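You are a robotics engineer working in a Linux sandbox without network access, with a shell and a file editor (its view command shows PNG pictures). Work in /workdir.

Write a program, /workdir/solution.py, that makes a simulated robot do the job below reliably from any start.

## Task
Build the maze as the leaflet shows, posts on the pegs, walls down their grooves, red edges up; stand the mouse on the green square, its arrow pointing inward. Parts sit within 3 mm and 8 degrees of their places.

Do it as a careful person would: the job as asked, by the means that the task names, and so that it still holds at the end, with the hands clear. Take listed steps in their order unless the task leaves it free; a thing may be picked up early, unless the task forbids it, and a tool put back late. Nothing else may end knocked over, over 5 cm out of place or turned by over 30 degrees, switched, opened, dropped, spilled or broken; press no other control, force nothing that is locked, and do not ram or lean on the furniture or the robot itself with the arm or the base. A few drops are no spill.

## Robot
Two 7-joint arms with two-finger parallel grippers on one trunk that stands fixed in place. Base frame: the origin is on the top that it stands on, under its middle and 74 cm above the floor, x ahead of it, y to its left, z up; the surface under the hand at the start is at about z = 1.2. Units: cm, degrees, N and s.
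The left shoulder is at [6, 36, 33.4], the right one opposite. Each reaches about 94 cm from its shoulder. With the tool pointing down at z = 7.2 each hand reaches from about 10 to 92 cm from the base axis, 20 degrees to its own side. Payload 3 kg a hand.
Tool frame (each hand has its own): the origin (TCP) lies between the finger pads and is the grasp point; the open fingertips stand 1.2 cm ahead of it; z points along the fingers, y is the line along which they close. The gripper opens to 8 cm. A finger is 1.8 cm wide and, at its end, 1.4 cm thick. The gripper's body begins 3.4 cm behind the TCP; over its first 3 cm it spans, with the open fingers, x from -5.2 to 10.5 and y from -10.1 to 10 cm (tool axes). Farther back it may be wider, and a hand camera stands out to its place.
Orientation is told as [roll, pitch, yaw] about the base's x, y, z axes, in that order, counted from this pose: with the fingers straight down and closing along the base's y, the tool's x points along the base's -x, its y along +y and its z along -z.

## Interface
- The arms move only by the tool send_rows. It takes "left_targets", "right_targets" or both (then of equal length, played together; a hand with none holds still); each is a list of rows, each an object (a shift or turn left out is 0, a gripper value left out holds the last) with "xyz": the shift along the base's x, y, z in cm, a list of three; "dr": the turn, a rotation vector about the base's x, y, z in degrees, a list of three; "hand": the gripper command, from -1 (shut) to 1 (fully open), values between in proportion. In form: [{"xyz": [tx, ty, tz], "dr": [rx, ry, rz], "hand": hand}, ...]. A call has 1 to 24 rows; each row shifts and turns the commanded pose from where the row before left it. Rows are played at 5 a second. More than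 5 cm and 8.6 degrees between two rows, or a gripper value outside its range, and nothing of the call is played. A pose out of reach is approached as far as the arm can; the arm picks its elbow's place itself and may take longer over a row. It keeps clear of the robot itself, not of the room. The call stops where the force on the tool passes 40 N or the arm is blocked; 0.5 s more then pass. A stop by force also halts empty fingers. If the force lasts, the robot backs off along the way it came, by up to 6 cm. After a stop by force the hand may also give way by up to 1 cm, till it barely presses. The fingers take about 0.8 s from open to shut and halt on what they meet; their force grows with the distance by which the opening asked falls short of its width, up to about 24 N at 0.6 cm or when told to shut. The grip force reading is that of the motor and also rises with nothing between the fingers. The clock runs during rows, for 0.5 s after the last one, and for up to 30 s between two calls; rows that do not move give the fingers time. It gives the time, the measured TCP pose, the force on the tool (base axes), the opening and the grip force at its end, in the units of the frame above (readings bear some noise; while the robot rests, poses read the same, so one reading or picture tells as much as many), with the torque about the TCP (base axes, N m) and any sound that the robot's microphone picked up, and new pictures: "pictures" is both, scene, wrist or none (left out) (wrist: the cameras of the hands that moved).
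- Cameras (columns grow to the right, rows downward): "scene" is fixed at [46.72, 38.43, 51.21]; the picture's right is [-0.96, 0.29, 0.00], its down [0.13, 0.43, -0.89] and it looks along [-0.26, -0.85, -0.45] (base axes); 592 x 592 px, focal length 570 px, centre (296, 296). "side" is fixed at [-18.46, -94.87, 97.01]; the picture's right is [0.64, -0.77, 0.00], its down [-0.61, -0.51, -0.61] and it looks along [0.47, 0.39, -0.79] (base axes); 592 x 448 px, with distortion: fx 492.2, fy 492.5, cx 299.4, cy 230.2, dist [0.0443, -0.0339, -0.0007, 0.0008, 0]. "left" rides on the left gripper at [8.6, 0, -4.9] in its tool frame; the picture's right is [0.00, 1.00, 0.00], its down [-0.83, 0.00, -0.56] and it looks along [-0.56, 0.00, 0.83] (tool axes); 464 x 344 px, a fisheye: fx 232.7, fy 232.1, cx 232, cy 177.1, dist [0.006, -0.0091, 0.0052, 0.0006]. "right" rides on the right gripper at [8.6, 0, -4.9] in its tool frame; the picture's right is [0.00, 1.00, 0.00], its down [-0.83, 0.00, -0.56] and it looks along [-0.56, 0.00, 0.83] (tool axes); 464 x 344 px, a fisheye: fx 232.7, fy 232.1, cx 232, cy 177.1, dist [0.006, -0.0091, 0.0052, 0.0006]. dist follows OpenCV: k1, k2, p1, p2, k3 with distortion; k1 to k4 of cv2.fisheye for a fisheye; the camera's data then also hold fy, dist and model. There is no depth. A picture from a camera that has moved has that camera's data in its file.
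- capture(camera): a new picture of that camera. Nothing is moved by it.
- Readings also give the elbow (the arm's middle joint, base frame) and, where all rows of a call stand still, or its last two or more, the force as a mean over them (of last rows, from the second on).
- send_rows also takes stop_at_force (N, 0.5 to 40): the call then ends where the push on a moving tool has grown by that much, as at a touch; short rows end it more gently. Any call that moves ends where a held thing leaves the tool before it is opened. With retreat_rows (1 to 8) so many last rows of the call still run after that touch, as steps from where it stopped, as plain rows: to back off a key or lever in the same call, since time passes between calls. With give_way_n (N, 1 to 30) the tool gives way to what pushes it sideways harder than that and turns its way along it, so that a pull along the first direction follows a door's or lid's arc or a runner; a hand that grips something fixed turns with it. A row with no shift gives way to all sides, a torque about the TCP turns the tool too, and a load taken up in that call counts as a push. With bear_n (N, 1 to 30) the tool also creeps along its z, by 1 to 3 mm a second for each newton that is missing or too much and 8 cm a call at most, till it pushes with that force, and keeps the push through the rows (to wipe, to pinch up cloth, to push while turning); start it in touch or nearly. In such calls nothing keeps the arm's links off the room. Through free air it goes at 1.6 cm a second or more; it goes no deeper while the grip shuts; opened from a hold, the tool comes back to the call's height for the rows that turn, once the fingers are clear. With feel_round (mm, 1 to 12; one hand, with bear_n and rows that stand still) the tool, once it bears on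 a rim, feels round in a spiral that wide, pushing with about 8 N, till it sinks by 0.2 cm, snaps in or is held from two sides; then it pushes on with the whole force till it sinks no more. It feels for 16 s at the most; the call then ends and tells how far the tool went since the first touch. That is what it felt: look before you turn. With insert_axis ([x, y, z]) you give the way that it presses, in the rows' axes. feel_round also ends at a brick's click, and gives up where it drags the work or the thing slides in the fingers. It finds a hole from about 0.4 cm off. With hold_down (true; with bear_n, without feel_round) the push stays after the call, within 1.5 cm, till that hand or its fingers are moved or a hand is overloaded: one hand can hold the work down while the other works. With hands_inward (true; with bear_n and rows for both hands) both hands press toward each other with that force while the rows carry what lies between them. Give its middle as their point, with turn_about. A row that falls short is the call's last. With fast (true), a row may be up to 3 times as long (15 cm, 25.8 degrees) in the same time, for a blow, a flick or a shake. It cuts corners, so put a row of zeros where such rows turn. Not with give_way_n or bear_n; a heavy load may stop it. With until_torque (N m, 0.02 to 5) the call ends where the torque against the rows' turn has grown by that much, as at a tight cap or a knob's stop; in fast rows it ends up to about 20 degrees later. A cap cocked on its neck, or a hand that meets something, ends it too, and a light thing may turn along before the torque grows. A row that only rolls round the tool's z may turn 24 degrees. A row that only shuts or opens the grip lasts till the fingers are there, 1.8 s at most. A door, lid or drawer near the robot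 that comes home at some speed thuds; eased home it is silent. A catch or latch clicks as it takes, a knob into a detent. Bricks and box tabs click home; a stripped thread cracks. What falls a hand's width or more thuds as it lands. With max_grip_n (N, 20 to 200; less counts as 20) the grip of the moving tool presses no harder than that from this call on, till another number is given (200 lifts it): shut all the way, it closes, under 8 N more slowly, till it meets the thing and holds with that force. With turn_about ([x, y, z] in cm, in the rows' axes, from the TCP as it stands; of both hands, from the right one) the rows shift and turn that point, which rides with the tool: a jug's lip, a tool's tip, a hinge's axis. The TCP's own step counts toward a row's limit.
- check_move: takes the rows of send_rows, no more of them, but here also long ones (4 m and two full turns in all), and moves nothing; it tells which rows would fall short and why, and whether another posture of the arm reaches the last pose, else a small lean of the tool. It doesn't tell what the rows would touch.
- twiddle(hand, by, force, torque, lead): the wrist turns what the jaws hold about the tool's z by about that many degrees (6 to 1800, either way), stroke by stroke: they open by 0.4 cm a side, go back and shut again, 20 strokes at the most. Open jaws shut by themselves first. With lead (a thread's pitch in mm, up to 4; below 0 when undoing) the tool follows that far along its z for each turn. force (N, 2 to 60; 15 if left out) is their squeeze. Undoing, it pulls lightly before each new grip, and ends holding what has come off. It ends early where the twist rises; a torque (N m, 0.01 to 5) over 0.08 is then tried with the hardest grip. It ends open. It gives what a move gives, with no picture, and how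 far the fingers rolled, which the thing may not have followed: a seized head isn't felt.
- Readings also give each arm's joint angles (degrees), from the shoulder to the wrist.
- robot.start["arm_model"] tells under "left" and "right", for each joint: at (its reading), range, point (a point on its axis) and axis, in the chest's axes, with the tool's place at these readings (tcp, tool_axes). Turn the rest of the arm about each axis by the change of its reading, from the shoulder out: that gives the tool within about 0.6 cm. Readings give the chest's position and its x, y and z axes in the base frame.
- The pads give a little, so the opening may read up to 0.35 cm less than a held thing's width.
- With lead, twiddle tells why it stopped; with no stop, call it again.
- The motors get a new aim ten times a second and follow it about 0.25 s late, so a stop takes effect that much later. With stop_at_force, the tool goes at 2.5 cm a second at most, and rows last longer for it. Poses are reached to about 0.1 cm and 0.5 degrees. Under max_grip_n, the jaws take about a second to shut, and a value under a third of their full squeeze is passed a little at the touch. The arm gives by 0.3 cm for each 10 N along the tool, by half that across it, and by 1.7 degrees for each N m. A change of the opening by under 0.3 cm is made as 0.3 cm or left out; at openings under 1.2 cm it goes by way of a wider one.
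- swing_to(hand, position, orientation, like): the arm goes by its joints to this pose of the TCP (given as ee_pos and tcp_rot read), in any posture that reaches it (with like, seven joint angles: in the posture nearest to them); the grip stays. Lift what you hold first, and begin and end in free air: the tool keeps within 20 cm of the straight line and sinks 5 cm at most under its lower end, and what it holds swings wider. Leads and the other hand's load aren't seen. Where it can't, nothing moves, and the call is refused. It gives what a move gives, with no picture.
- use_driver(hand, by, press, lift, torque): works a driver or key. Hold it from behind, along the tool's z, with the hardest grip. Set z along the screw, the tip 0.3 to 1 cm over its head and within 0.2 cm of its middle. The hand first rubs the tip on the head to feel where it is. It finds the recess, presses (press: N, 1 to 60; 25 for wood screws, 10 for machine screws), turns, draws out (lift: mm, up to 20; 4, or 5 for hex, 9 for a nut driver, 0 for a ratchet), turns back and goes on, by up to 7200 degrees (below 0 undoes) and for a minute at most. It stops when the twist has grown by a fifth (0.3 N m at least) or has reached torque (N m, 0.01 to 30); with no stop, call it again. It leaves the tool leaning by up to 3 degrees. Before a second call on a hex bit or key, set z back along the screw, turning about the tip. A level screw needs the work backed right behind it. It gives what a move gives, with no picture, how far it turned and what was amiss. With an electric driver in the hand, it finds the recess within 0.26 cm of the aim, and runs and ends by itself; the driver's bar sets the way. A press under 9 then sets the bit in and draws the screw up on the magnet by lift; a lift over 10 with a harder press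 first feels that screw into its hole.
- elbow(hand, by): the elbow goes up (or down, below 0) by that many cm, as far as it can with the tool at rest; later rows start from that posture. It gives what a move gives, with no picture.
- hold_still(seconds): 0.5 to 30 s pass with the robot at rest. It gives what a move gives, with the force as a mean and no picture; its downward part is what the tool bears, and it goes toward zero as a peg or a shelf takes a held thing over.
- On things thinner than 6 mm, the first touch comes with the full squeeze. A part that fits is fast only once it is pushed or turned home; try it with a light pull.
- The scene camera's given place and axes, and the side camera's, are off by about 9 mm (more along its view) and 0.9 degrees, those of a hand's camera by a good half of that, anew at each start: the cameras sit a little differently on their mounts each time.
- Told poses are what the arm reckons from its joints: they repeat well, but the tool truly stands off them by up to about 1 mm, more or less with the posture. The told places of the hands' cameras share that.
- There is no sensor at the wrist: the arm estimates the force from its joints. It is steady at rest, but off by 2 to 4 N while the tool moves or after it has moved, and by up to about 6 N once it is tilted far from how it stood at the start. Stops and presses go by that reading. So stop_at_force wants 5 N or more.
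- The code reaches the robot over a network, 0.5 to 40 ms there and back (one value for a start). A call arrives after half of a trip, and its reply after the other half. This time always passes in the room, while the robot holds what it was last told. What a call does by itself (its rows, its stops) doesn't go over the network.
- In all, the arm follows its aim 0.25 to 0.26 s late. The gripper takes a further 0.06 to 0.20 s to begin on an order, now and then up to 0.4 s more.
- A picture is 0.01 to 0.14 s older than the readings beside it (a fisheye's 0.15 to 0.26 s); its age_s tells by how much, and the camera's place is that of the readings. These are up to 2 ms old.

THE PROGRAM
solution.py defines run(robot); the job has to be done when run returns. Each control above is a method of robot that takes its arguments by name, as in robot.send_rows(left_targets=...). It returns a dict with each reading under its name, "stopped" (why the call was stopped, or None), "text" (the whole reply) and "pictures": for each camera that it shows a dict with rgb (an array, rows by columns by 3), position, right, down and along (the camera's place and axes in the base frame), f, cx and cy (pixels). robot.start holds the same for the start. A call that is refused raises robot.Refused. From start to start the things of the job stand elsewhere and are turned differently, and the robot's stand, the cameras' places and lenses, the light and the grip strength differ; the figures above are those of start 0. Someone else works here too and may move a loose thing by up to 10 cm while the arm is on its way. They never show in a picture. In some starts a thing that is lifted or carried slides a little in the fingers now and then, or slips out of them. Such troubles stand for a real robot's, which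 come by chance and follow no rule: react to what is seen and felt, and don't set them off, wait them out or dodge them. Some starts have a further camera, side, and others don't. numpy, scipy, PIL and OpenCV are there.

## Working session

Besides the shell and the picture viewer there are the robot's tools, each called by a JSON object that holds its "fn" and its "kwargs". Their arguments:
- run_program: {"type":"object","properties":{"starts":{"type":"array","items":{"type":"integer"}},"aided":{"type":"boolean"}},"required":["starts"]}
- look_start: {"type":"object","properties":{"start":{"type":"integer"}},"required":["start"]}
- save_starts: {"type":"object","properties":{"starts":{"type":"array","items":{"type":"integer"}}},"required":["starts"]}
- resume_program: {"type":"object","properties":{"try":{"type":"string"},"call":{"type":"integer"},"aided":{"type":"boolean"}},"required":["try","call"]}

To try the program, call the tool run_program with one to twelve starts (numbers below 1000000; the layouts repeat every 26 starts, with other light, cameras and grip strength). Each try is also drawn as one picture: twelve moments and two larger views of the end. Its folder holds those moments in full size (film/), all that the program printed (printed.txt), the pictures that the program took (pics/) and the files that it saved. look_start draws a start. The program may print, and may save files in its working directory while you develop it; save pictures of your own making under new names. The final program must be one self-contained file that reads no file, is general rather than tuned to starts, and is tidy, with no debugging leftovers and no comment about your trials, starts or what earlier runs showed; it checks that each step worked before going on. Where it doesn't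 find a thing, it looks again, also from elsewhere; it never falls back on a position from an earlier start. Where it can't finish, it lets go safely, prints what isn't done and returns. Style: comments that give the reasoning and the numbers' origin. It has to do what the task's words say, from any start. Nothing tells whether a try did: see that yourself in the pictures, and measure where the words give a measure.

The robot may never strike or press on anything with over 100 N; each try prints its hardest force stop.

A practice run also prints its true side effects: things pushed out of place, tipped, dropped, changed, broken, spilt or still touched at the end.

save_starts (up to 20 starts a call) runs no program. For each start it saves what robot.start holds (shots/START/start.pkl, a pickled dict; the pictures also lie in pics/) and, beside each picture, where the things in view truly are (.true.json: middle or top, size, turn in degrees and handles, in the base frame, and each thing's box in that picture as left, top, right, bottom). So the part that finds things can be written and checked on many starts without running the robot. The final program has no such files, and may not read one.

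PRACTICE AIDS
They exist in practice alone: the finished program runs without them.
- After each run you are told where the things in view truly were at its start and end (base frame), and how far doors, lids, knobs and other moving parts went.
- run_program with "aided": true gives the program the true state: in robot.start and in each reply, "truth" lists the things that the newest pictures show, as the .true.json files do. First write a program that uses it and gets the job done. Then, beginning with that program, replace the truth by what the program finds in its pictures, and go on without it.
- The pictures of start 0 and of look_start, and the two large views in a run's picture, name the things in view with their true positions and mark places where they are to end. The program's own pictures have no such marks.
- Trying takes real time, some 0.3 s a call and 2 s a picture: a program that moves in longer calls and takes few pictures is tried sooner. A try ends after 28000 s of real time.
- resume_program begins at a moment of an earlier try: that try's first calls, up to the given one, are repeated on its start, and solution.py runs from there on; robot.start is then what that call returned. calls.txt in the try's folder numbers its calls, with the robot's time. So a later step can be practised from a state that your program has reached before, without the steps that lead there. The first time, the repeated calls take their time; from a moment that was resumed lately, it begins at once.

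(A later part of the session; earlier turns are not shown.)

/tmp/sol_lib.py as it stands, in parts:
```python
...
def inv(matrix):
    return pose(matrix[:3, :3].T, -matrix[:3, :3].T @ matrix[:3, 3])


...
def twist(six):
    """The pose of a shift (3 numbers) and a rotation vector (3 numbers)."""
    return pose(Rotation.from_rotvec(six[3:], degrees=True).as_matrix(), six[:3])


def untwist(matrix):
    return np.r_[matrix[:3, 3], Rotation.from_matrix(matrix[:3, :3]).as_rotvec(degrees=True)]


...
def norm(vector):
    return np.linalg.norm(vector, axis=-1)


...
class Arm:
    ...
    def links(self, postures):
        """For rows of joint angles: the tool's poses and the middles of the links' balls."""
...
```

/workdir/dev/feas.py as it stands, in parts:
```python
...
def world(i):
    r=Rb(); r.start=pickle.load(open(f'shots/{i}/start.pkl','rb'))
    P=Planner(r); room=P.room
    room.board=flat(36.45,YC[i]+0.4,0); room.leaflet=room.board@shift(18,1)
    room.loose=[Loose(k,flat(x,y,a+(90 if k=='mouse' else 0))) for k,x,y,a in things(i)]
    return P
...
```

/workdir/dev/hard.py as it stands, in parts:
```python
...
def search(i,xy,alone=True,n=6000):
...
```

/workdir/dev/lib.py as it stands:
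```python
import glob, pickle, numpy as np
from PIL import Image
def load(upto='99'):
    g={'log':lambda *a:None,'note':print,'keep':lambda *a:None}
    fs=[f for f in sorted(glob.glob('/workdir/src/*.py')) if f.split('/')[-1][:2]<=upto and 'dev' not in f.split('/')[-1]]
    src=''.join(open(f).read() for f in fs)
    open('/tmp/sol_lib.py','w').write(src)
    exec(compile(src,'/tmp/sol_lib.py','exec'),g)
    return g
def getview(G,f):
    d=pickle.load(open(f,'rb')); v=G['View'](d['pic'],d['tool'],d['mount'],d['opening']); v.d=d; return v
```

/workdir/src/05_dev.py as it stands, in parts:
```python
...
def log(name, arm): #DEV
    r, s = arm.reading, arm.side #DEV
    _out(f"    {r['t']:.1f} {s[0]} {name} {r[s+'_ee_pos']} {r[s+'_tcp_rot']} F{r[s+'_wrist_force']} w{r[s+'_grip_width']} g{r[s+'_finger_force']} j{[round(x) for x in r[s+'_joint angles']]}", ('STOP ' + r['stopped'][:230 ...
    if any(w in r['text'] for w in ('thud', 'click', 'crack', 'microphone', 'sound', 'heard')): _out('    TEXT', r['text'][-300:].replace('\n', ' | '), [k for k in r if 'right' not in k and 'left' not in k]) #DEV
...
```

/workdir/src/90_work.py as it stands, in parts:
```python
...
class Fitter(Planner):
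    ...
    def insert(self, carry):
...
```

```bash
cd /workdir; grep "SW" runs/016_start3/log.txt | grep -n REFUSED | cut -c1-140; python - <<'E'
import re,numpy as np
R=[]
for l in open('/workdir/runs/016_start3/log.txt'):
    m=re.search(r'SW (\w+) (\[.*?\]) (\[.*?\]) OK (\[.*?\])',l)
    if m: R.append([eval(m.group(i)) for i in (2,3,4)])
R=np.array(R)
for A,B,C in R:
    if (abs(B[4])>60 and B[5]<15) or abs(B-C).max()>12: print(A.round(),B.round(),(C-B).round())
print(np.percentile(R[:,1],[0,10,50,90,100],axis=0).round())
E
grep -h "swing(" runs/013_start*/log.txt | awk '/w0\.9|w1\.5/' | sed 's/.*swing(/(/; s/\[.*j\[/ [/' | python -c "
import sys,re
for l in sys.stdin:
    j=eval(re.search(r'\[.*?\]',l).group(0))
    if abs(j[4])>60: print(l.strip())"
```

```text
46:  # SW True [30.6, -28.6, 5.1, 163.8, -58.8, -11.1, -73.6] [23.3, -24.9, 4.3, 161.8, -91.6, -12.4, -100.3] REFUSED it found no way there;
50:  # SW True [39.0, -14.3, -7.6, 160.8, -96.1, -21.7, -67.6] [16.3, -14.2, -51.0, 156.0, -72.4, -5.9, -17.4] REFUSED it found no way there
51:  # SW True [39.0, -14.3, -7.6, 160.8, -96.1, -21.7, -67.6] [32.8, -10.9, -6.3, 164.0, -41.7, -23.0, 82.5] REFUSED it found no way there;
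94:  # SW True [-58.4, 2.5, 12.2, 146.0, 43.6, -11.8, 84.1] [-73.3, 6.6, 16.5, 128.3, -33.5, -3.2, 45.9] REFUSED it found no way there; noth
[   5.   -2.   26.  148.  -10.   30. -110.] [  18.   -2.    2.  145.   -8.   35. -149.] [-18.  -0.  18.   0.   1.  -0.  -0.]
[ 23. -12.  23. 160. -99.  20. -78.] [  26.  -30.   26.  161. -119.   12.  -72.] [-0. -0.  0.  0.  1.  0. -1.]
[ 31. -29.   5. 164. -59. -11. -74.] [ 28. -30.  17. 157. -72.   7. -84.] [-0. -0.  0.  0.  1.  0. -1.]
[ 28. -30.  18. 158. -71.   8. -86.] [ 23. -20.  22. 158. -65. -16. -69.] [-2. -0.  2.  0.  0. -1. -0.]
[ 21. -21.  23. 158. -64. -16. -70.] [ 40. -14.  -9. 160. -98. -21. -66.] [-1. -0.  1.  0.  2. -0. -2.]
[ 39. -14.  -8. 161. -96. -22. -68.] [ 38. -19.   4. 164. -78. -23. -10.] [ 0.  0. -0.  0.  1. -0. -1.]
[ 38. -16. -12. 164. -30. -23. -18.] [ 42. -18. -17. 164.  14.  -8. -50.] [ -2.   0.  -2.   0. -17.  -0.  13.]
[-80.  -3.  -0. 152.  30.  20.  70.] [-87.  -2.  18. 139.  88.  28.  49.] [ 17.   0. -17.   0.  -1.  -0.   0.]
[-70.  -2.   1. 139.  88.  28.  49.] [-59.  -5.  16. 148.  90.  10.  -7.] [ 4.  0. -5. -0.  0. -0. -0.]
[-55.  -4.  12. 148.  90.  10.  -7.] [-83.  10.   8. 142.  80. -15.   5.] [ 3. -0. -3.  0. -0.  1.  0.]
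[-80.  10.   4. 143.  80. -14.   5.] [-73.  11.  58. 124. 118. -23. -18.] [ 1. -0. -1. -0.  1.  0. -1.]
[-72.  11.  56. 123. 119. -23. -20.] [-69.  20.  32. 113. 108. -23.   8.] [-0.  0.  0.  0. -0.  0.  0.]
[-69.  20.  32. 113. 108. -23.   8.] [-68.  32.  46. 106.  88. -23.  33.] [ 2. -1. -3.  0.  0.  2.  1.]
[-66.  30.  42. 106.  88. -22.  34.] [-44.  24.   8. 108. 113. -23.  40.] [-0. -0.  0.  0. -2.  0.  2.]
[-44.  24.   9. 109. 111. -23.  41.] [-52.   8.   2. 137. 120. -23.  31.] [-2. -0.  2.  0. -0. -0.  0.]
[-54.   8.   4. 137. 119. -23.  31.] [-56.  14.  20. 142.  91. -23.  81.] [ 3.  0. -3. -1.  2.  0. -2.]
[[ -87.  -48.  -96.  106. -119.  -23. -199.]
 [ -60.  -34.  -71.  132.  -68.  -15. -146.]
 [  10.  -15.  -16.  149.  -11.   48.  -48.]
 [  74.   10.   43.  164.   60.   80.   58.]
 [ 126.   32.   72.  164.  120.  100.  109.]]
(1)  [-84, -31, 94, 160, 62, 35, 44]
(2)  [-86, 13, 96, 148, 92, -2, -87]
(2)  [-77, 7, 108, 142, 73, 12, -93]
(3)  [-51, -17, 60, 166, 77, 50, 10]
(1)  [-75, 2, 72, 159, 138, -25, 17]
(0)  [-16, 16, 73, 160, 137, -31, 8]
(2)  [34, -5, -87, 139, 92, 8, -125]
(2)  [48, 10, -86, 128, 89, 30, -151]
(2)  [13, 1, 7, 140, -82, 6, -107]
(6)  [-32, 7, -19, 158, -158, -26, -162]
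(3)  [-17, -8, 27, 156, -143, -26, 70]
(2)  [0, 8, -53, 155, -163, -22, 22]
(0)  [65, 35, 11, 109, 153, 24, 12]
(1)  [7, 10, 15, 139, -78, 16, -92]
(1)  [-42, 3, 46, 150, 62, 38, 30]
(1)  [-77, -10, 95, 133, 116, 24, 41]
(0)  [-90, 9, 89, 135, 141, 0, 57]
(3)  [-96, 7, 78, 131, 153, -3, 70]
(2)  [-114, 12, 77, 157, 147, -23, 84]
```

```bash
cd /workdir; cat > dev/t15.py <<'E'
import sys,re; sys.path.insert(0,'dev')
from feas import *
P=world(3); D=[]
for f in glob.glob('runs/01[356]_start*/log.txt'):
    last={}; held={}
    for l in open(f):
        m=re.search(r'SW (\w+) (\[.*?\]) (\[.*?\]) (\w+)',l)
        if m: D.append((m.group(4)=='OK',True,'r',np.array(eval(m.group(2))),np.array(eval(m.group(3))))); last['r']=None; continue
        m=re.search(r'REFUSED swing (\w+) (\[.*?\]) (\[.*?\])',l)
        if m: D.append((False,held[m.group(1)[0]],m.group(1)[0],np.array(eval(m.group(2))),np.array(eval(m.group(3))))); continue
        m=re.match(r'\s+[\d.]+ ([lr]) (\S+) .* w([\d.]+) g([\d.]+) j(\[.*?\])',l)
        if m:
            s=m.group(1); j=np.array(eval(m.group(5)),float)
            if m.group(2).startswith('swing') and last.get(s) is not None: D.append((True,held[s],s,last[s],j))
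            last[s]=j; held[s]=float(m.group(4))>10 and float(m.group(3))>0.5
pickle.dump(D,open('/tmp/sw.pkl','wb'))
D=[d for d in D if d[1] and d[2]=='r']; arm=P.arms[0]
print(len(D),sum(not d[0] for d in D))
def jac(q):
    T=arm.links(np.vstack([q,q+np.eye(7)*0.01]))[0]
    return np.array([np.r_[(t[:3,3]-T[0,:3,3])/100,np.radians(untwist(t@inv(T[0]))[3:])] for t in T[1:]]).T/np.radians(0.01)
F=[]
for ok,h,s,A,B in D:
    Q=np.linspace(A,B,21); T,M=arm.links(Q); pl=T[:,:3,3]
    rv=untwist(inv(T[0])@T[-1])[3:]
    dev=max(norm(untwist(inv(T[0]@twist(np.r_[0,0,0,rv*k/20]))@T[k])[3:]) for k in range(21))
    sv=np.array([np.linalg.svd(jac(q))[1][-1] for q in Q])
    d=pl[-1]-pl[0]; u=np.clip((pl-pl[0])@d/(d@d+1e-9),0,1)
    F.append(dict(ok=ok,dev=dev,turn=norm(rv),sv=sv.min(),svA=sv[0],svB=sv[-1],dist=norm(d),jmax=abs(B-A).max(),q6min=Q[:,5].min(),q5max=abs(Q[:,4]).max(),q6B=B[5],q5B=abs(B[4]),q6A=A[5],
      astray=norm(pl-pl[0]-u[:,None]*d).max(),sink=min(pl[0,2],pl[-1,2])-pl[:,2].min(),zA=pl[0,2],zB=pl[-1,2],q2=abs(Q[:,1]).min(),q4=Q[:,3].max(),dq5=abs(B-A)[4],dq7=abs(B-A)[6],dq6=abs(B-A)[5]))
ok=np.array([f['ok'] for f in F])
for k in F[0]:
    if k=='ok': continue
    v=np.array([f[k] for f in F]); auc=(v[~ok][:,None]>v[ok][None]).mean()
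    print('%7s auc %.2f'%(k,auc),'ref',np.percentile(v[~ok],[0,10,50,90,100]).round(2),'ok',np.percentile(v[ok],[0,10,50,90,100]).round(2))
E
python dev/t15.py
```

```text
257 37
    dev auc 0.86 ref [  0.81   1.86   5.9   21.8  179.83] ok [6.0000e-02 4.5000e-01 1.5300e+00 4.3700e+00 1.7891e+02]
   turn auc 0.75 ref [ 24.95  34.65  54.24 155.4  179.41] ok [  4.02  15.69  38.1   84.9  170.66]
     sv auc 0.03 ref [0.   0.   0.01 0.02 0.04] ok [0.   0.03 0.1  0.18 0.21]
    svA auc 0.17 ref [0.01 0.01 0.05 0.1  0.18] ok [0.01 0.04 0.14 0.2  0.22]
    svB auc 0.14 ref [0.   0.01 0.04 0.09 0.15] ok [0.01 0.04 0.13 0.2  0.23]
   dist auc 0.77 ref [ 6.97 19.64 35.66 48.74 56.  ] ok [ 1.68  8.99 20.44 35.77 54.48]
   jmax auc 0.79 ref [ 26.   36.   51.  102.8 150.1] ok [  8.9   18.39  34.    65.04 228.  ]
  q6min auc 0.09 ref [-27.  -25.8 -13.   -1.6   8. ] ok [-31.   -14.71  29.4   69.45  86.  ]
  q5max auc 0.90 ref [ 43.6  77.6 111.  153.4 157. ] ok [  2.     6.68  30.25  99.95 163.  ]
    q6B auc 0.16 ref [-25.  -22.4  -5.9  28.4  33. ] ok [-31.   -10.82  35.25  78.03 100.5 ]
    q5B auc 0.86 ref [ 28.    40.62  91.   153.4  157.  ] ok [  0.     2.    22.3   91.01 163.  ]
    q6A auc 0.16 ref [-27.  -25.8  -4.   25.2  47. ] ok [-29.    -4.42  35.5   78.02  99.2 ]
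 astray auc 0.84 ref [ 0.28  2.57  4.85 15.09 15.5 ] ok [ 0.04  0.39  1.54  5.28 12.56]
   sink auc 0.05 ref [0.   0.   0.   0.   0.13] ok [0.   0.   0.   0.03 1.53]
     zA auc 0.45 ref [ 8.33  9.27 15.15 26.65 34.51] ok [ 8.33  9.23 16.11 30.   34.71]
     zB auc 0.48 ref [ 9.93 10.17 17.25 30.83 39.29] ok [ 8.39 10.41 16.59 29.95 34.72]
     q2 auc 0.31 ref [ 0.   0.   1.   8.4 24.9] ok [ 0.   0.1  6.  25.1 68. ]
     q4 auc 0.47 ref [134.  142.  154.  161.4 164. ] ok [ 92.   136.63 153.95 166.   173.  ]
    dq5 auc 0.82 ref [ 4.   13.04 38.   83.4  88.  ] ok [ 0.    2.   15.   44.47 78.8 ]
    dq7 auc 0.73 ref [  2.6  14.2  44.   90.8 150.1] ok [  0.     2.92  20.95  55.09 228.  ]
    dq6 auc 0.83 ref [ 1.3  13.14 28.   54.4  56.  ] ok [ 0.    1.49 10.   26.32 48.  ]
```

```bash
cd /workdir; ls; wc -l src/*.py; cat src/05_dev.py; cat src/10_geometry.py src/20_kit.py src/30_view.py
```

```text
dev
pics
runs
shots
solution.py
src
start0
view
   20 src/05_dev.py
   91 src/10_geometry.py
  168 src/20_kit.py
  156 src/30_view.py
  225 src/40_arm.py
  195 src/50_room.py
  110 src/60_sight.py
  203 src/70_survey.py
  202 src/80_plan.py
  179 src/90_work.py
 1549 total
import pickle as _pickle, time as _time #DEV
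_N=[0]; _T0=_time.process_time(); _F=[] #DEV
def _out(*a): #DEV
    if not _F: _F.append(open('log.txt','w')) #DEV
    print(*a, file=_F[0], flush=True) #DEV
def note(*a): _out('  #', *a) #DEV
def log(name, arm): #DEV
    r, s = arm.reading, arm.side #DEV
    _out(f"    {r['t']:.1f} {s[0]} {name} {r[s+'_ee_pos']} {r[s+'_tcp_rot']} F{r[s+'_wrist_force']} w{r[s+'_grip_width']} g{r[s+'_finger_force']} j{[round(x) for x in r[s+'_joint angles']]}", ('STOP ' + r['stopped'][:230]) if r['stopped'] else '') #DEV
    if any(w in r['text'] for w in ('thud', 'click', 'crack', 'microphone', 'sound', 'heard')): _out('    TEXT', r['text'][-300:].replace('\n', ' | '), [k for k in r if 'right' not in k and 'left' not in k]) #DEV
def keep(view, picture, arm): #DEV
    _N[0] += 1 #DEV
    _pickle.dump({'pic': picture, 'tool': view.tool, 'mount': view.mount, 'opening': view.opening, 'side': arm.side, 'held': arm.held and (arm.held.kind, arm.held.frame), 'reading': {k: v for k, v in arm.reading.items() if k != 'pictures'}}, open(f'v{_N[0]:03d}.pkl', 'wb')) #DEV
    _out(f'  # view v{_N[0]:03d} cpu {_time.process_time()-_T0:.0f}') #DEV
import faulthandler as _fh, signal as _sig #DEV
_W=open('watchdog.txt','w') if __name__!='devlib' else None #DEV
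_fh.dump_traceback_later(2700, exit=True, file=_W) #DEV
def _cpu(*a): raise RuntimeError('cpu watchdog') #DEV
try: _sig.signal(_sig.SIGPROF,_cpu); _sig.setitimer(_sig.ITIMER_PROF,900) #DEV
except Exception as _e: print('no cpu watchdog',_e) #DEV
import functools
import itertools

import cv2
import numpy as np
from scipy.optimize import least_squares
from scipy.spatial.transform import Rotation


# ---------------------------------------------------------------------------
# Poses: 4 x 4 matrices; lengths in cm, angles in degrees
# ---------------------------------------------------------------------------

def pose(rotation=np.eye(3), place=(0, 0, 0)):
    matrix = np.eye(4)
    matrix[:3, :3], matrix[:3, 3] = rotation, place
    return matrix


def shift(x=0.0, y=0.0, z=0.0):
    return pose(place=(x, y, z))


def turn(axis, angle):
    return pose(Rotation.from_euler(axis, angle, degrees=True).as_matrix())


def inv(matrix):
    return pose(matrix[:3, :3].T, -matrix[:3, :3].T @ matrix[:3, 3])


def apply(matrix, points):
    return np.asarray(points, float) @ matrix[:3, :3].T + matrix[:3, 3]


def twist(six):
    """The pose of a shift (3 numbers) and a rotation vector (3 numbers)."""
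    return pose(Rotation.from_rotvec(six[3:], degrees=True).as_matrix(), six[:3])


def untwist(matrix):
    return np.r_[matrix[:3, 3], Rotation.from_matrix(matrix[:3, :3]).as_rotvec(degrees=True)]


def flat(x, y, yaw, z=0.0):
    """An upright pose."""
    return shift(x, y, z) @ turn('z', yaw)


def yaw_of(matrix):
    return np.degrees(np.arctan2(matrix[1, 0], matrix[0, 0]))


def norm(vector):
    return np.linalg.norm(vector, axis=-1)


def apart(first, second):
    """The level distance between two poses."""
    return norm(first[:2, 3] - second[:2, 3])


DOWN = pose(np.diag([-1.0, 1.0, -1.0]))  # the tool at roll = pitch = yaw = 0


class Boxes:
    """A set of boxes, each given as (pose, lowest corner, highest corner)."""

    def __init__(self, boxes):
        self.list = list(boxes)
        frames = [inv(frame @ pose(place=np.add(low, high) / 2)) for frame, low, high in self.list]
        self.frames = np.reshape(frames, (-1, 4, 4))
        self.half = np.reshape([np.subtract(high, low) / 2 for _, low, high in self.list], (-1, 3))

    def _local(self, points):
        stacked = points @ self.frames[:, :3, :3].reshape(-1, 3).T
        return stacked.reshape(points.shape[:-1] + (len(self.list), 3)) + self.frames[:, :3, 3]

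    def distance(self, points):
        """From each point to the nearest box (below 0 inside one)."""
        beyond = np.abs(self._local(points)) - self.half
        signed = norm(np.maximum(beyond, 0)) + np.minimum(beyond.max(-1), 0)
        return signed.min(-1, initial=np.inf)

    def hide(self, eye, points, grow):
        """Which points lie behind a box; a box that holds the point itself does not count."""
        start, end, half = self._local(eye), self._local(points), self.half + grow
        with np.errstate(divide='ignore', invalid='ignore'):
            first, second = (-half - start) / (end - start), (half - start) / (end - start)
        enter, leave = np.minimum(first, second).max(-1), np.maximum(first, second).min(-1)
        return ((enter < leave) & (leave > 0) & (leave < 1)).any(-1)


# ---------------------------------------------------------------------------
# The kit, as measured in calibrated close-ups
# ---------------------------------------------------------------------------
# A part's frame lies in the middle of its foot, z up, x along a wall or along
# the mouse's arrow. The board's frame lies on the table under its middle, with
# x away from the open side.

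PITCH = 9.6       # from peg to peg
FLOOR = 1.2       # the board's top over the table
HEIGHT = 3.6      # of posts and walls
PEG = (0.25, 2.2)  # half width, height
CAP = 0.16        # how far the red reaches down the sides
HALF = {'post': (0.8, 0.8), 'wall': (4.25, 0.5), 'mouse': (2.85, 2.3)}  # with tongues and wheels
TALL = {'post': HEIGHT, 'wall': HEIGHT, 'mouse': 2.1}
WALL_BODY = 3.9   # half length of a wall without its tongues
SQUARE = 3.9      # half side of the green and of the chequered square
# The block between the mouse's wheels bears a white label with the arrow.
BLOCK_AT, BLOCK_HALF = -1.47, 1.18
ARROW = [(-2.25, -0.25), (-1.65, -0.25), (-1.65, -0.72), (-0.8, 0), (-1.65, 0.72), (-1.65, 0.25), (-2.25, 0.25)]
ALIKE = {'post': (0, 90, 180, 270), 'wall': (0, 180), 'mouse': (0,)}  # turns that change nothing

# The leaflet's steps 2 to 6. A node is (column, row), counted as in its plan
# "from above": column 0 to 4 from the left, row 0 to 3 from the open side.
LEAFLET = [
    [('post', (column, row)) for row in (2, 1) for column in (1, 2, 3)],
    [('wall', (3, 2), (3, 3)), ('wall', (2, 2), (3, 2)), ('wall', (2, 1), (2, 2))],
    [('wall', (1, 1), (1, 2)), ('wall', (1, 0), (1, 1)), ('wall', (3, 1), (4, 1))],
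    [('wall', (1, 0), (2, 0)), ('wall', (2, 0), (3, 0)), ('wall', (3, 0), (4, 0))],
    [('mouse', (0.5, 0.5))],
]
# What its step 1 shows as standing already: the rim's posts and three of its sides.
RIM = ([('post', (column, row)) for column in range(5) for row in range(4)
        if column in (0, 4) or row in (0, 3)]
       + [('wall', (column, 3), (column + 1, 3)) for column in range(4)]
       + [('wall', (column, row), (column, row + 1)) for column in (0, 4) for row in range(3)])
GREEN_CELL, CHEQUERED_CELL = (0.5, 0.5), (3.5, 2.5)


def node(column, row):
    return np.array([(row - 1.5) * PITCH, (2 - column) * PITCH, FLOOR])


def seat(slot):
    """Where the part of a slot stands, in the board's frame."""
    ends = [node(*end) for end in slot[1:]]
    along = ends[-1] - ends[0]
    return pose(place=np.mean(ends, 0)) @ turn('z', np.degrees(np.arctan2(along[1], along[0])))


def box_of(kind, frame):
    half_x, half_y = HALF[kind]
    return frame, (-half_x, -half_y, 0), (half_x, half_y, TALL[kind])


def solids(kind, frame):
    """A part as boxes; the mouse's are its circuit board with the chips, and its block with the wheels."""
    if kind != 'mouse':
        return [box_of(kind, frame)]
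    half_x, half_y = HALF[kind]
    return [(frame, (-half_x, -2, 0), (half_x, 2, 0.7)),
            (frame, (BLOCK_AT - BLOCK_HALF, -half_y, 0), (BLOCK_AT + BLOCK_HALF, half_y, TALL[kind]))]


def cloud(kind):
    """Points about 0.25 cm apart all through a part."""
    return np.vstack([list(itertools.product(*(np.linspace(a, b, int((b - a) / 0.25) + 2) for a, b in zip(low, high))))
                      for _, low, high in solids(kind, np.eye(4))])


CLOUD = {kind: cloud(kind) for kind in HALF}


RED, PRINT, PALE = range(3)  # the picture's channels: red, green or yellow, white
X, Y, Z, NONE = *np.eye(3), np.zeros(3)
EDGE = np.dtype([('point', float, 3), ('along', float, 3), ('out', float, 3),
                 ('front', float, 3), ('back', float, 3), ('channel', int)])


def edge(middle, along, offsets, out, front, back, channel):
    """Samples of an edge. The channel's value falls toward out; the edge shows
    where the face with normal front looks at the camera and back does not."""
    return np.array([(middle + offset * along, along, out, front, back, channel)
                     for offset in offsets], EDGE)


def moved(edges, frame):
    result = edges.copy()
    result['point'] = apply(frame, edges['point'])
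    for field in ('along', 'out', 'front', 'back'):
        result[field] = edges[field] @ frame[:3, :3].T
    return result


def sides(kind):
    """A part's four sides: normal, direction, distance, and where to sample
    them, clear of the corners, the grooves and the tongues."""
    for sign in (1, -1):
        if kind == 'post':
            legs = (-0.62, -0.5, -0.38, 0.38, 0.5, 0.62)
            yield sign * X, Y, HALF[kind][0], legs
            yield sign * Y, X, HALF[kind][1], legs
        else:
            yield sign * X, Y, WALL_BODY, (-0.36, -0.3, 0.3, 0.36)
            yield sign * Y, X, HALF[kind][1], np.linspace(-3.6, 3.6, 13)


def cap_edges(kind):
    """The outline of a part's red cap."""
    edges = []
    for normal, along, reach, offsets in sides(kind):
        top = normal * reach + HEIGHT * Z
        edges.append(edge(top, along, offsets, normal + Z, Z, normal, RED))
        edges.append(edge(top - CAP * Z, along, offsets, normal - Z, normal, NONE, RED))
    return np.concatenate(edges)


def body_edges(kind):
    """The outline of a part's white body: its foot and its upright corners."""
    edges = []
    for normal, along, reach, offsets in sides(kind):
        edges.append(edge(normal * reach, along, offsets, normal - Z, normal, NONE, PALE))
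        width = WALL_BODY if kind == 'wall' and along is X else HALF[kind][1]
        for side in (along, -along):
            edges.append(edge(normal * reach + side * width, Z, np.linspace(0.3, 3.0, 7),
                              normal + side, normal, side, PALE))
    return np.concatenate(edges)


def square_edges(middle, half, count, channel=PRINT):
    offsets = np.linspace(0.3 - half, half - 0.3, count)
    return [edge(middle + out * half, np.cross(Z, out), offsets, out, Z, NONE, channel)
            for out in (X, -X, Y, -Y)]


def label_edges():
    """The outlines of the mouse's label and of its arrow."""
    top = TALL['mouse'] * Z
    edges = square_edges(BLOCK_AT * X + top, BLOCK_HALF, 7, PALE)
    corners = np.c_[ARROW, np.zeros(len(ARROW))] + top
    for first, second in zip(corners, np.roll(corners, -1, 0)):
        length = norm(second - first)
        along = (second - first) / length
        offsets = (-0.2, 0, 0.2) if length > 1 else (0,)
        edges.append(edge((first + second) / 2, along, offsets, np.cross(along, Z), Z, NONE, RED))
    return np.concatenate(edges)


def board_edges():
    """The edges that are fixed to the board: the rim's caps and the printed squares."""
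    edges = []
    for slot in RIM:
        cap = moved(cap_edges(slot[0]), seat(slot))
        neighbours = Boxes(box_of(other[0], seat(other)) for other in RIM if other != slot)
        edges.append(cap[neighbours.distance(cap['point']) > 0.11])
    edges += square_edges(node(*GREEN_CELL), SQUARE, 12)
    for i, j in itertools.product(range(4), repeat=2):
        if (i + j) % 2 == 0:
            middle = node(*CHEQUERED_CELL) + np.array([i - 1.5, j - 1.5, 0]) * SQUARE / 2
            edges += square_edges(middle, SQUARE / 4, 3)
    return np.concatenate(edges)


TOP_EDGES = {'post': cap_edges('post'), 'wall': cap_edges('wall'), 'mouse': label_edges()}
ALL_EDGES = {kind: top if kind == 'mouse' else np.concatenate([top, body_edges(kind)])
             for kind, top in TOP_EDGES.items()}
BOARD_EDGES = board_edges()


# ---------------------------------------------------------------------------
# Pictures of a hand's camera, and fitting edges to them
# ---------------------------------------------------------------------------

def camera_pose(picture):
    axes = np.array([picture['right'], picture['down'], picture['along']]).T
    return pose(Rotation.from_matrix(axes).as_matrix(), picture['position'])


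def tint(rgb):
    """A channel that is 0 on wood and on all greys, high on red, low on green and yellow.

    Wood and greys span a plane in colour space, about 1.12 R - 2 G + 0.91 B = 0.
    It is fitted anew to follow the colour cast, and held near that by a weak pull."""
    usual = np.array([1.12, -2.0, 0.91]) / norm(np.array([1.12, -2.0, 0.91]))
    colours, normal = rgb[::3, ::3].reshape(-1, 3).astype(float), usual
    for _ in range(6):
        weight = 1 / (1 + (colours @ normal / 2.5) ** 2) ** 2
        moment = (colours.T * weight) @ colours + 2e4 * (np.eye(3) - np.outer(usual, usual))
        normal = np.linalg.eigh(moment)[1][:, 0]
    return (rgb @ (normal * -2 / normal[1])).astype(np.float32)


class View:
    """A fisheye picture with the pose of the tool that took it."""

    def __init__(self, picture, tool, mount, opening):
        self.rgb, self.tool, self.mount, self.opening = picture['rgb'], tool, mount, opening
        self.focal = np.array([picture['f'], picture['fy']])
        self.centre = np.array([picture['cx'], picture['cy']])
        self.lens = np.r_[picture['dist'][::-1], 1]
        red = tint(self.rgb)
        self.channels = {RED: red, PRINT: -red, PALE: self.rgb[..., 2].astype(np.float32)}
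        # Even small, blurred caps reach 30 in that channel; wood and blue stay under 12.
        self.reds = (cv2.GaussianBlur(red, (0, 0), 0.8) > 20).astype(np.uint8)
        # The image circle leaves the corners black.
        self.lit = cv2.erode(cv2.morphologyEx((self.rgb.max(2) > 6).astype(np.uint8), cv2.MORPH_CLOSE,
                                              np.ones((9, 9))), np.ones((7, 7)))

    @property
    def camera(self):
        return self.tool @ self.mount

    def pixels(self, points):
        """Where points, given in the camera's frame, show."""
        across = np.hypot(points[..., 0], points[..., 1]) + 1e-12
        angle = np.arctan2(across, points[..., 2])
        bent = angle * np.polyval(self.lens, np.minimum(angle, 1.3) ** 2) / across
        return points[..., :2] * bent[..., None] * self.focal + self.centre

    def scale(self, frame):
        """Pixels to the cm at a thing."""
        return self.focal[0] / norm(frame[:3, 3] - self.camera[:3, 3])

    def project(self, points):
        return self.pixels(apply(inv(self.camera), points))

    def onto(self, pixels, height):
        """Where the rays of these pixels meet a level plane."""
        bent = (np.asarray(pixels) - self.centre) / self.focal
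        radius = angle = norm(bent) + 1e-12
        for _ in range(4):
            angle = radius / np.polyval(self.lens, np.minimum(angle, 1.3) ** 2)
        rays = np.concatenate([bent * (np.sin(angle) / radius)[..., None], np.cos(angle)[..., None]], -1)
        rays, eye = rays @ self.camera[:3, :3].T, self.camera[:3, 3]
        return eye + rays * ((height - eye[2]) / np.minimum(rays[..., 2:], -1e-3))

    def patches(self, mask, height):
        """The connected patches of a mask, laid on a level plane: for each its
        pose (x along its length), its length and its width."""
        _, labels, stats, _ = cv2.connectedComponentsWithStats(mask.astype(np.uint8) & self.lit)
        for label in np.flatnonzero(stats[1:, cv2.CC_STAT_AREA] >= 8) + 1:
            points = self.onto(np.argwhere(labels == label)[:, ::-1], height)[:, :2]
            (x, y), (length, width), yaw = cv2.minAreaRect(points.astype(np.float32))
            yield flat(x, y, yaw + 90 * (width > length)), max(length, width), min(length, width)

    @staticmethod
    def sample(image, pixels):
        pixels = pixels.astype(np.float32)
        return cv2.remap(image, pixels[..., 0], pixels[..., 1], cv2.INTER_LINEAR)

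    def fingers(self):
        """The fingers as boxes; they thicken from 1.4 cm at the pad to 2.6 cm at the root."""
        return [(self.tool @ turn('z', side), (-1.0, self.opening / 2, low), (1.0, self.opening / 2 + thick, high))
                for side in (0, 180) for low, high, thick in ((-0.6, 1.2, 1.4), (-3.4, -0.6, 2.6))]

    def shows(self, points, blockers):
        """Which points lie within the picture with nothing before them."""
        seen = apply(inv(self.camera), points)
        inside = (seen[:, 2] > 0) & (self.sample(self.lit, self.pixels(seen)[None])[0] > 0)
        return inside & ~Boxes(self.fingers() + list(blockers)).hide(self.camera[:3, 3], points, 0.12)

    def trace(self, edges, frame, reach, blockers=()):
        """Looks for the edges of a thing at frame, up to reach pixels to either side.

        Returns the samples found, as (points in the thing's frame, pixels, normals
        in the picture), and how many should have shown."""
        to_camera = inv(self.camera) @ frame
        seen = moved(edges, to_camera)
        points = seen['point']
        keep = ((points * seen['front']).sum(1) < 0) & ((points * seen['back']).sum(1) >= 0)
        keep &= self.shows(apply(frame, edges['point']), blockers)
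        at = self.pixels(points)
        along = self.pixels(points + 0.01 * seen['along']) - at
        normal = np.c_[-along[:, 1], along[:, 0]] / (norm(along)[:, None] + 1e-12)
        normal *= np.sign(((self.pixels(points + 0.01 * seen['out']) - at) * normal).sum(1))[:, None]
        steps = np.arange(-reach - 2, reach + 2.01, 0.25)
        lines = at[:, None] + steps[:, None] * normal[:, None]
        keep &= self.sample(self.lit, lines).all(1)
        if not keep.any():
            return (np.zeros((0, 3)), np.zeros((0, 2)), np.zeros((0, 2))), 0
        edges, at, normal, lines = edges[keep], at[keep], normal[keep], lines[keep]
        profile = np.choose(edges['channel'][:, None],
                            [self.sample(self.channels[key], lines) for key in (RED, PRINT, PALE)])
        # The steepest fall, nearer ones preferred; then the centre of the fall round it.
        fall, middles = np.maximum(-np.diff(profile), 0), (steps[1:] + steps[:-1]) / 2
        smooth = cv2.GaussianBlur(fall, (9, 1), 2) * np.exp(-0.5 * (middles / reach) ** 2)
        found = middles[np.where(np.abs(middles) <= reach, smooth, 0).argmax(1)]
        for _ in range(3):
            weight = fall * np.clip(4.5 - 2 * np.abs(middles - found[:, None]), 0, 1)
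            found = (weight * middles).sum(1) / (weight.sum(1) + 1e-6)
        # The grain is under 2 grey levels; the kit's edges fall by 30 and more.
        good = (weight.sum(1) > 16) & (np.abs(found) < reach)
        return (edges['point'][good], (at + found[:, None] * normal)[good], normal[good]), len(edges)

    def misses(self, traced, to_camera):
        """By how many pixels the traced samples miss, with the thing at this pose in the camera's frame."""
        points, pixels, normals = traced
        return ((self.pixels(apply(to_camera, points)) - pixels) * normals).sum(1)


def solve(misses, start, spread, scale):
    """Robust least squares: misses(x) in pixels, good to about scale; x is
    expected within spread of 0."""
    x, spread = np.array(start, float), np.asarray(spread, float)
    for _ in range(5):
        miss = misses(x)
        slope = np.array([(misses(x + step) - miss) / 1e-3 for step in np.eye(len(x)) * 1e-3])
        weight = 1 / (1 + (miss / scale) ** 2) ** 2 / scale ** 2
        x -= np.linalg.solve((slope * weight) @ slope.T + np.diag(spread ** -2.0),
                             (slope * weight) @ miss + x / spread ** 2)
    return x


def fit(view, edges, frame, spread, reaches, blockers=()):
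    """Moves a thing from frame, by about spread at the most along and about its
    own axes, till its edges meet the picture's. Returns its pose and the share
    of the edge samples that then lie within 0.7 pixels."""
    to_camera, x = inv(view.camera) @ frame, np.zeros(6)
    for reach in reaches:
        traced, due = view.trace(edges, frame @ twist(x), reach, blockers)
        x = solve(lambda x: view.misses(traced, to_camera @ twist(x)), x, spread, max(0.4, reach / 2.5))
    hits = np.abs(view.misses(traced, to_camera @ twist(x))) < 0.7
    return frame @ twist(x), hits.sum() / max(due, 8)
```

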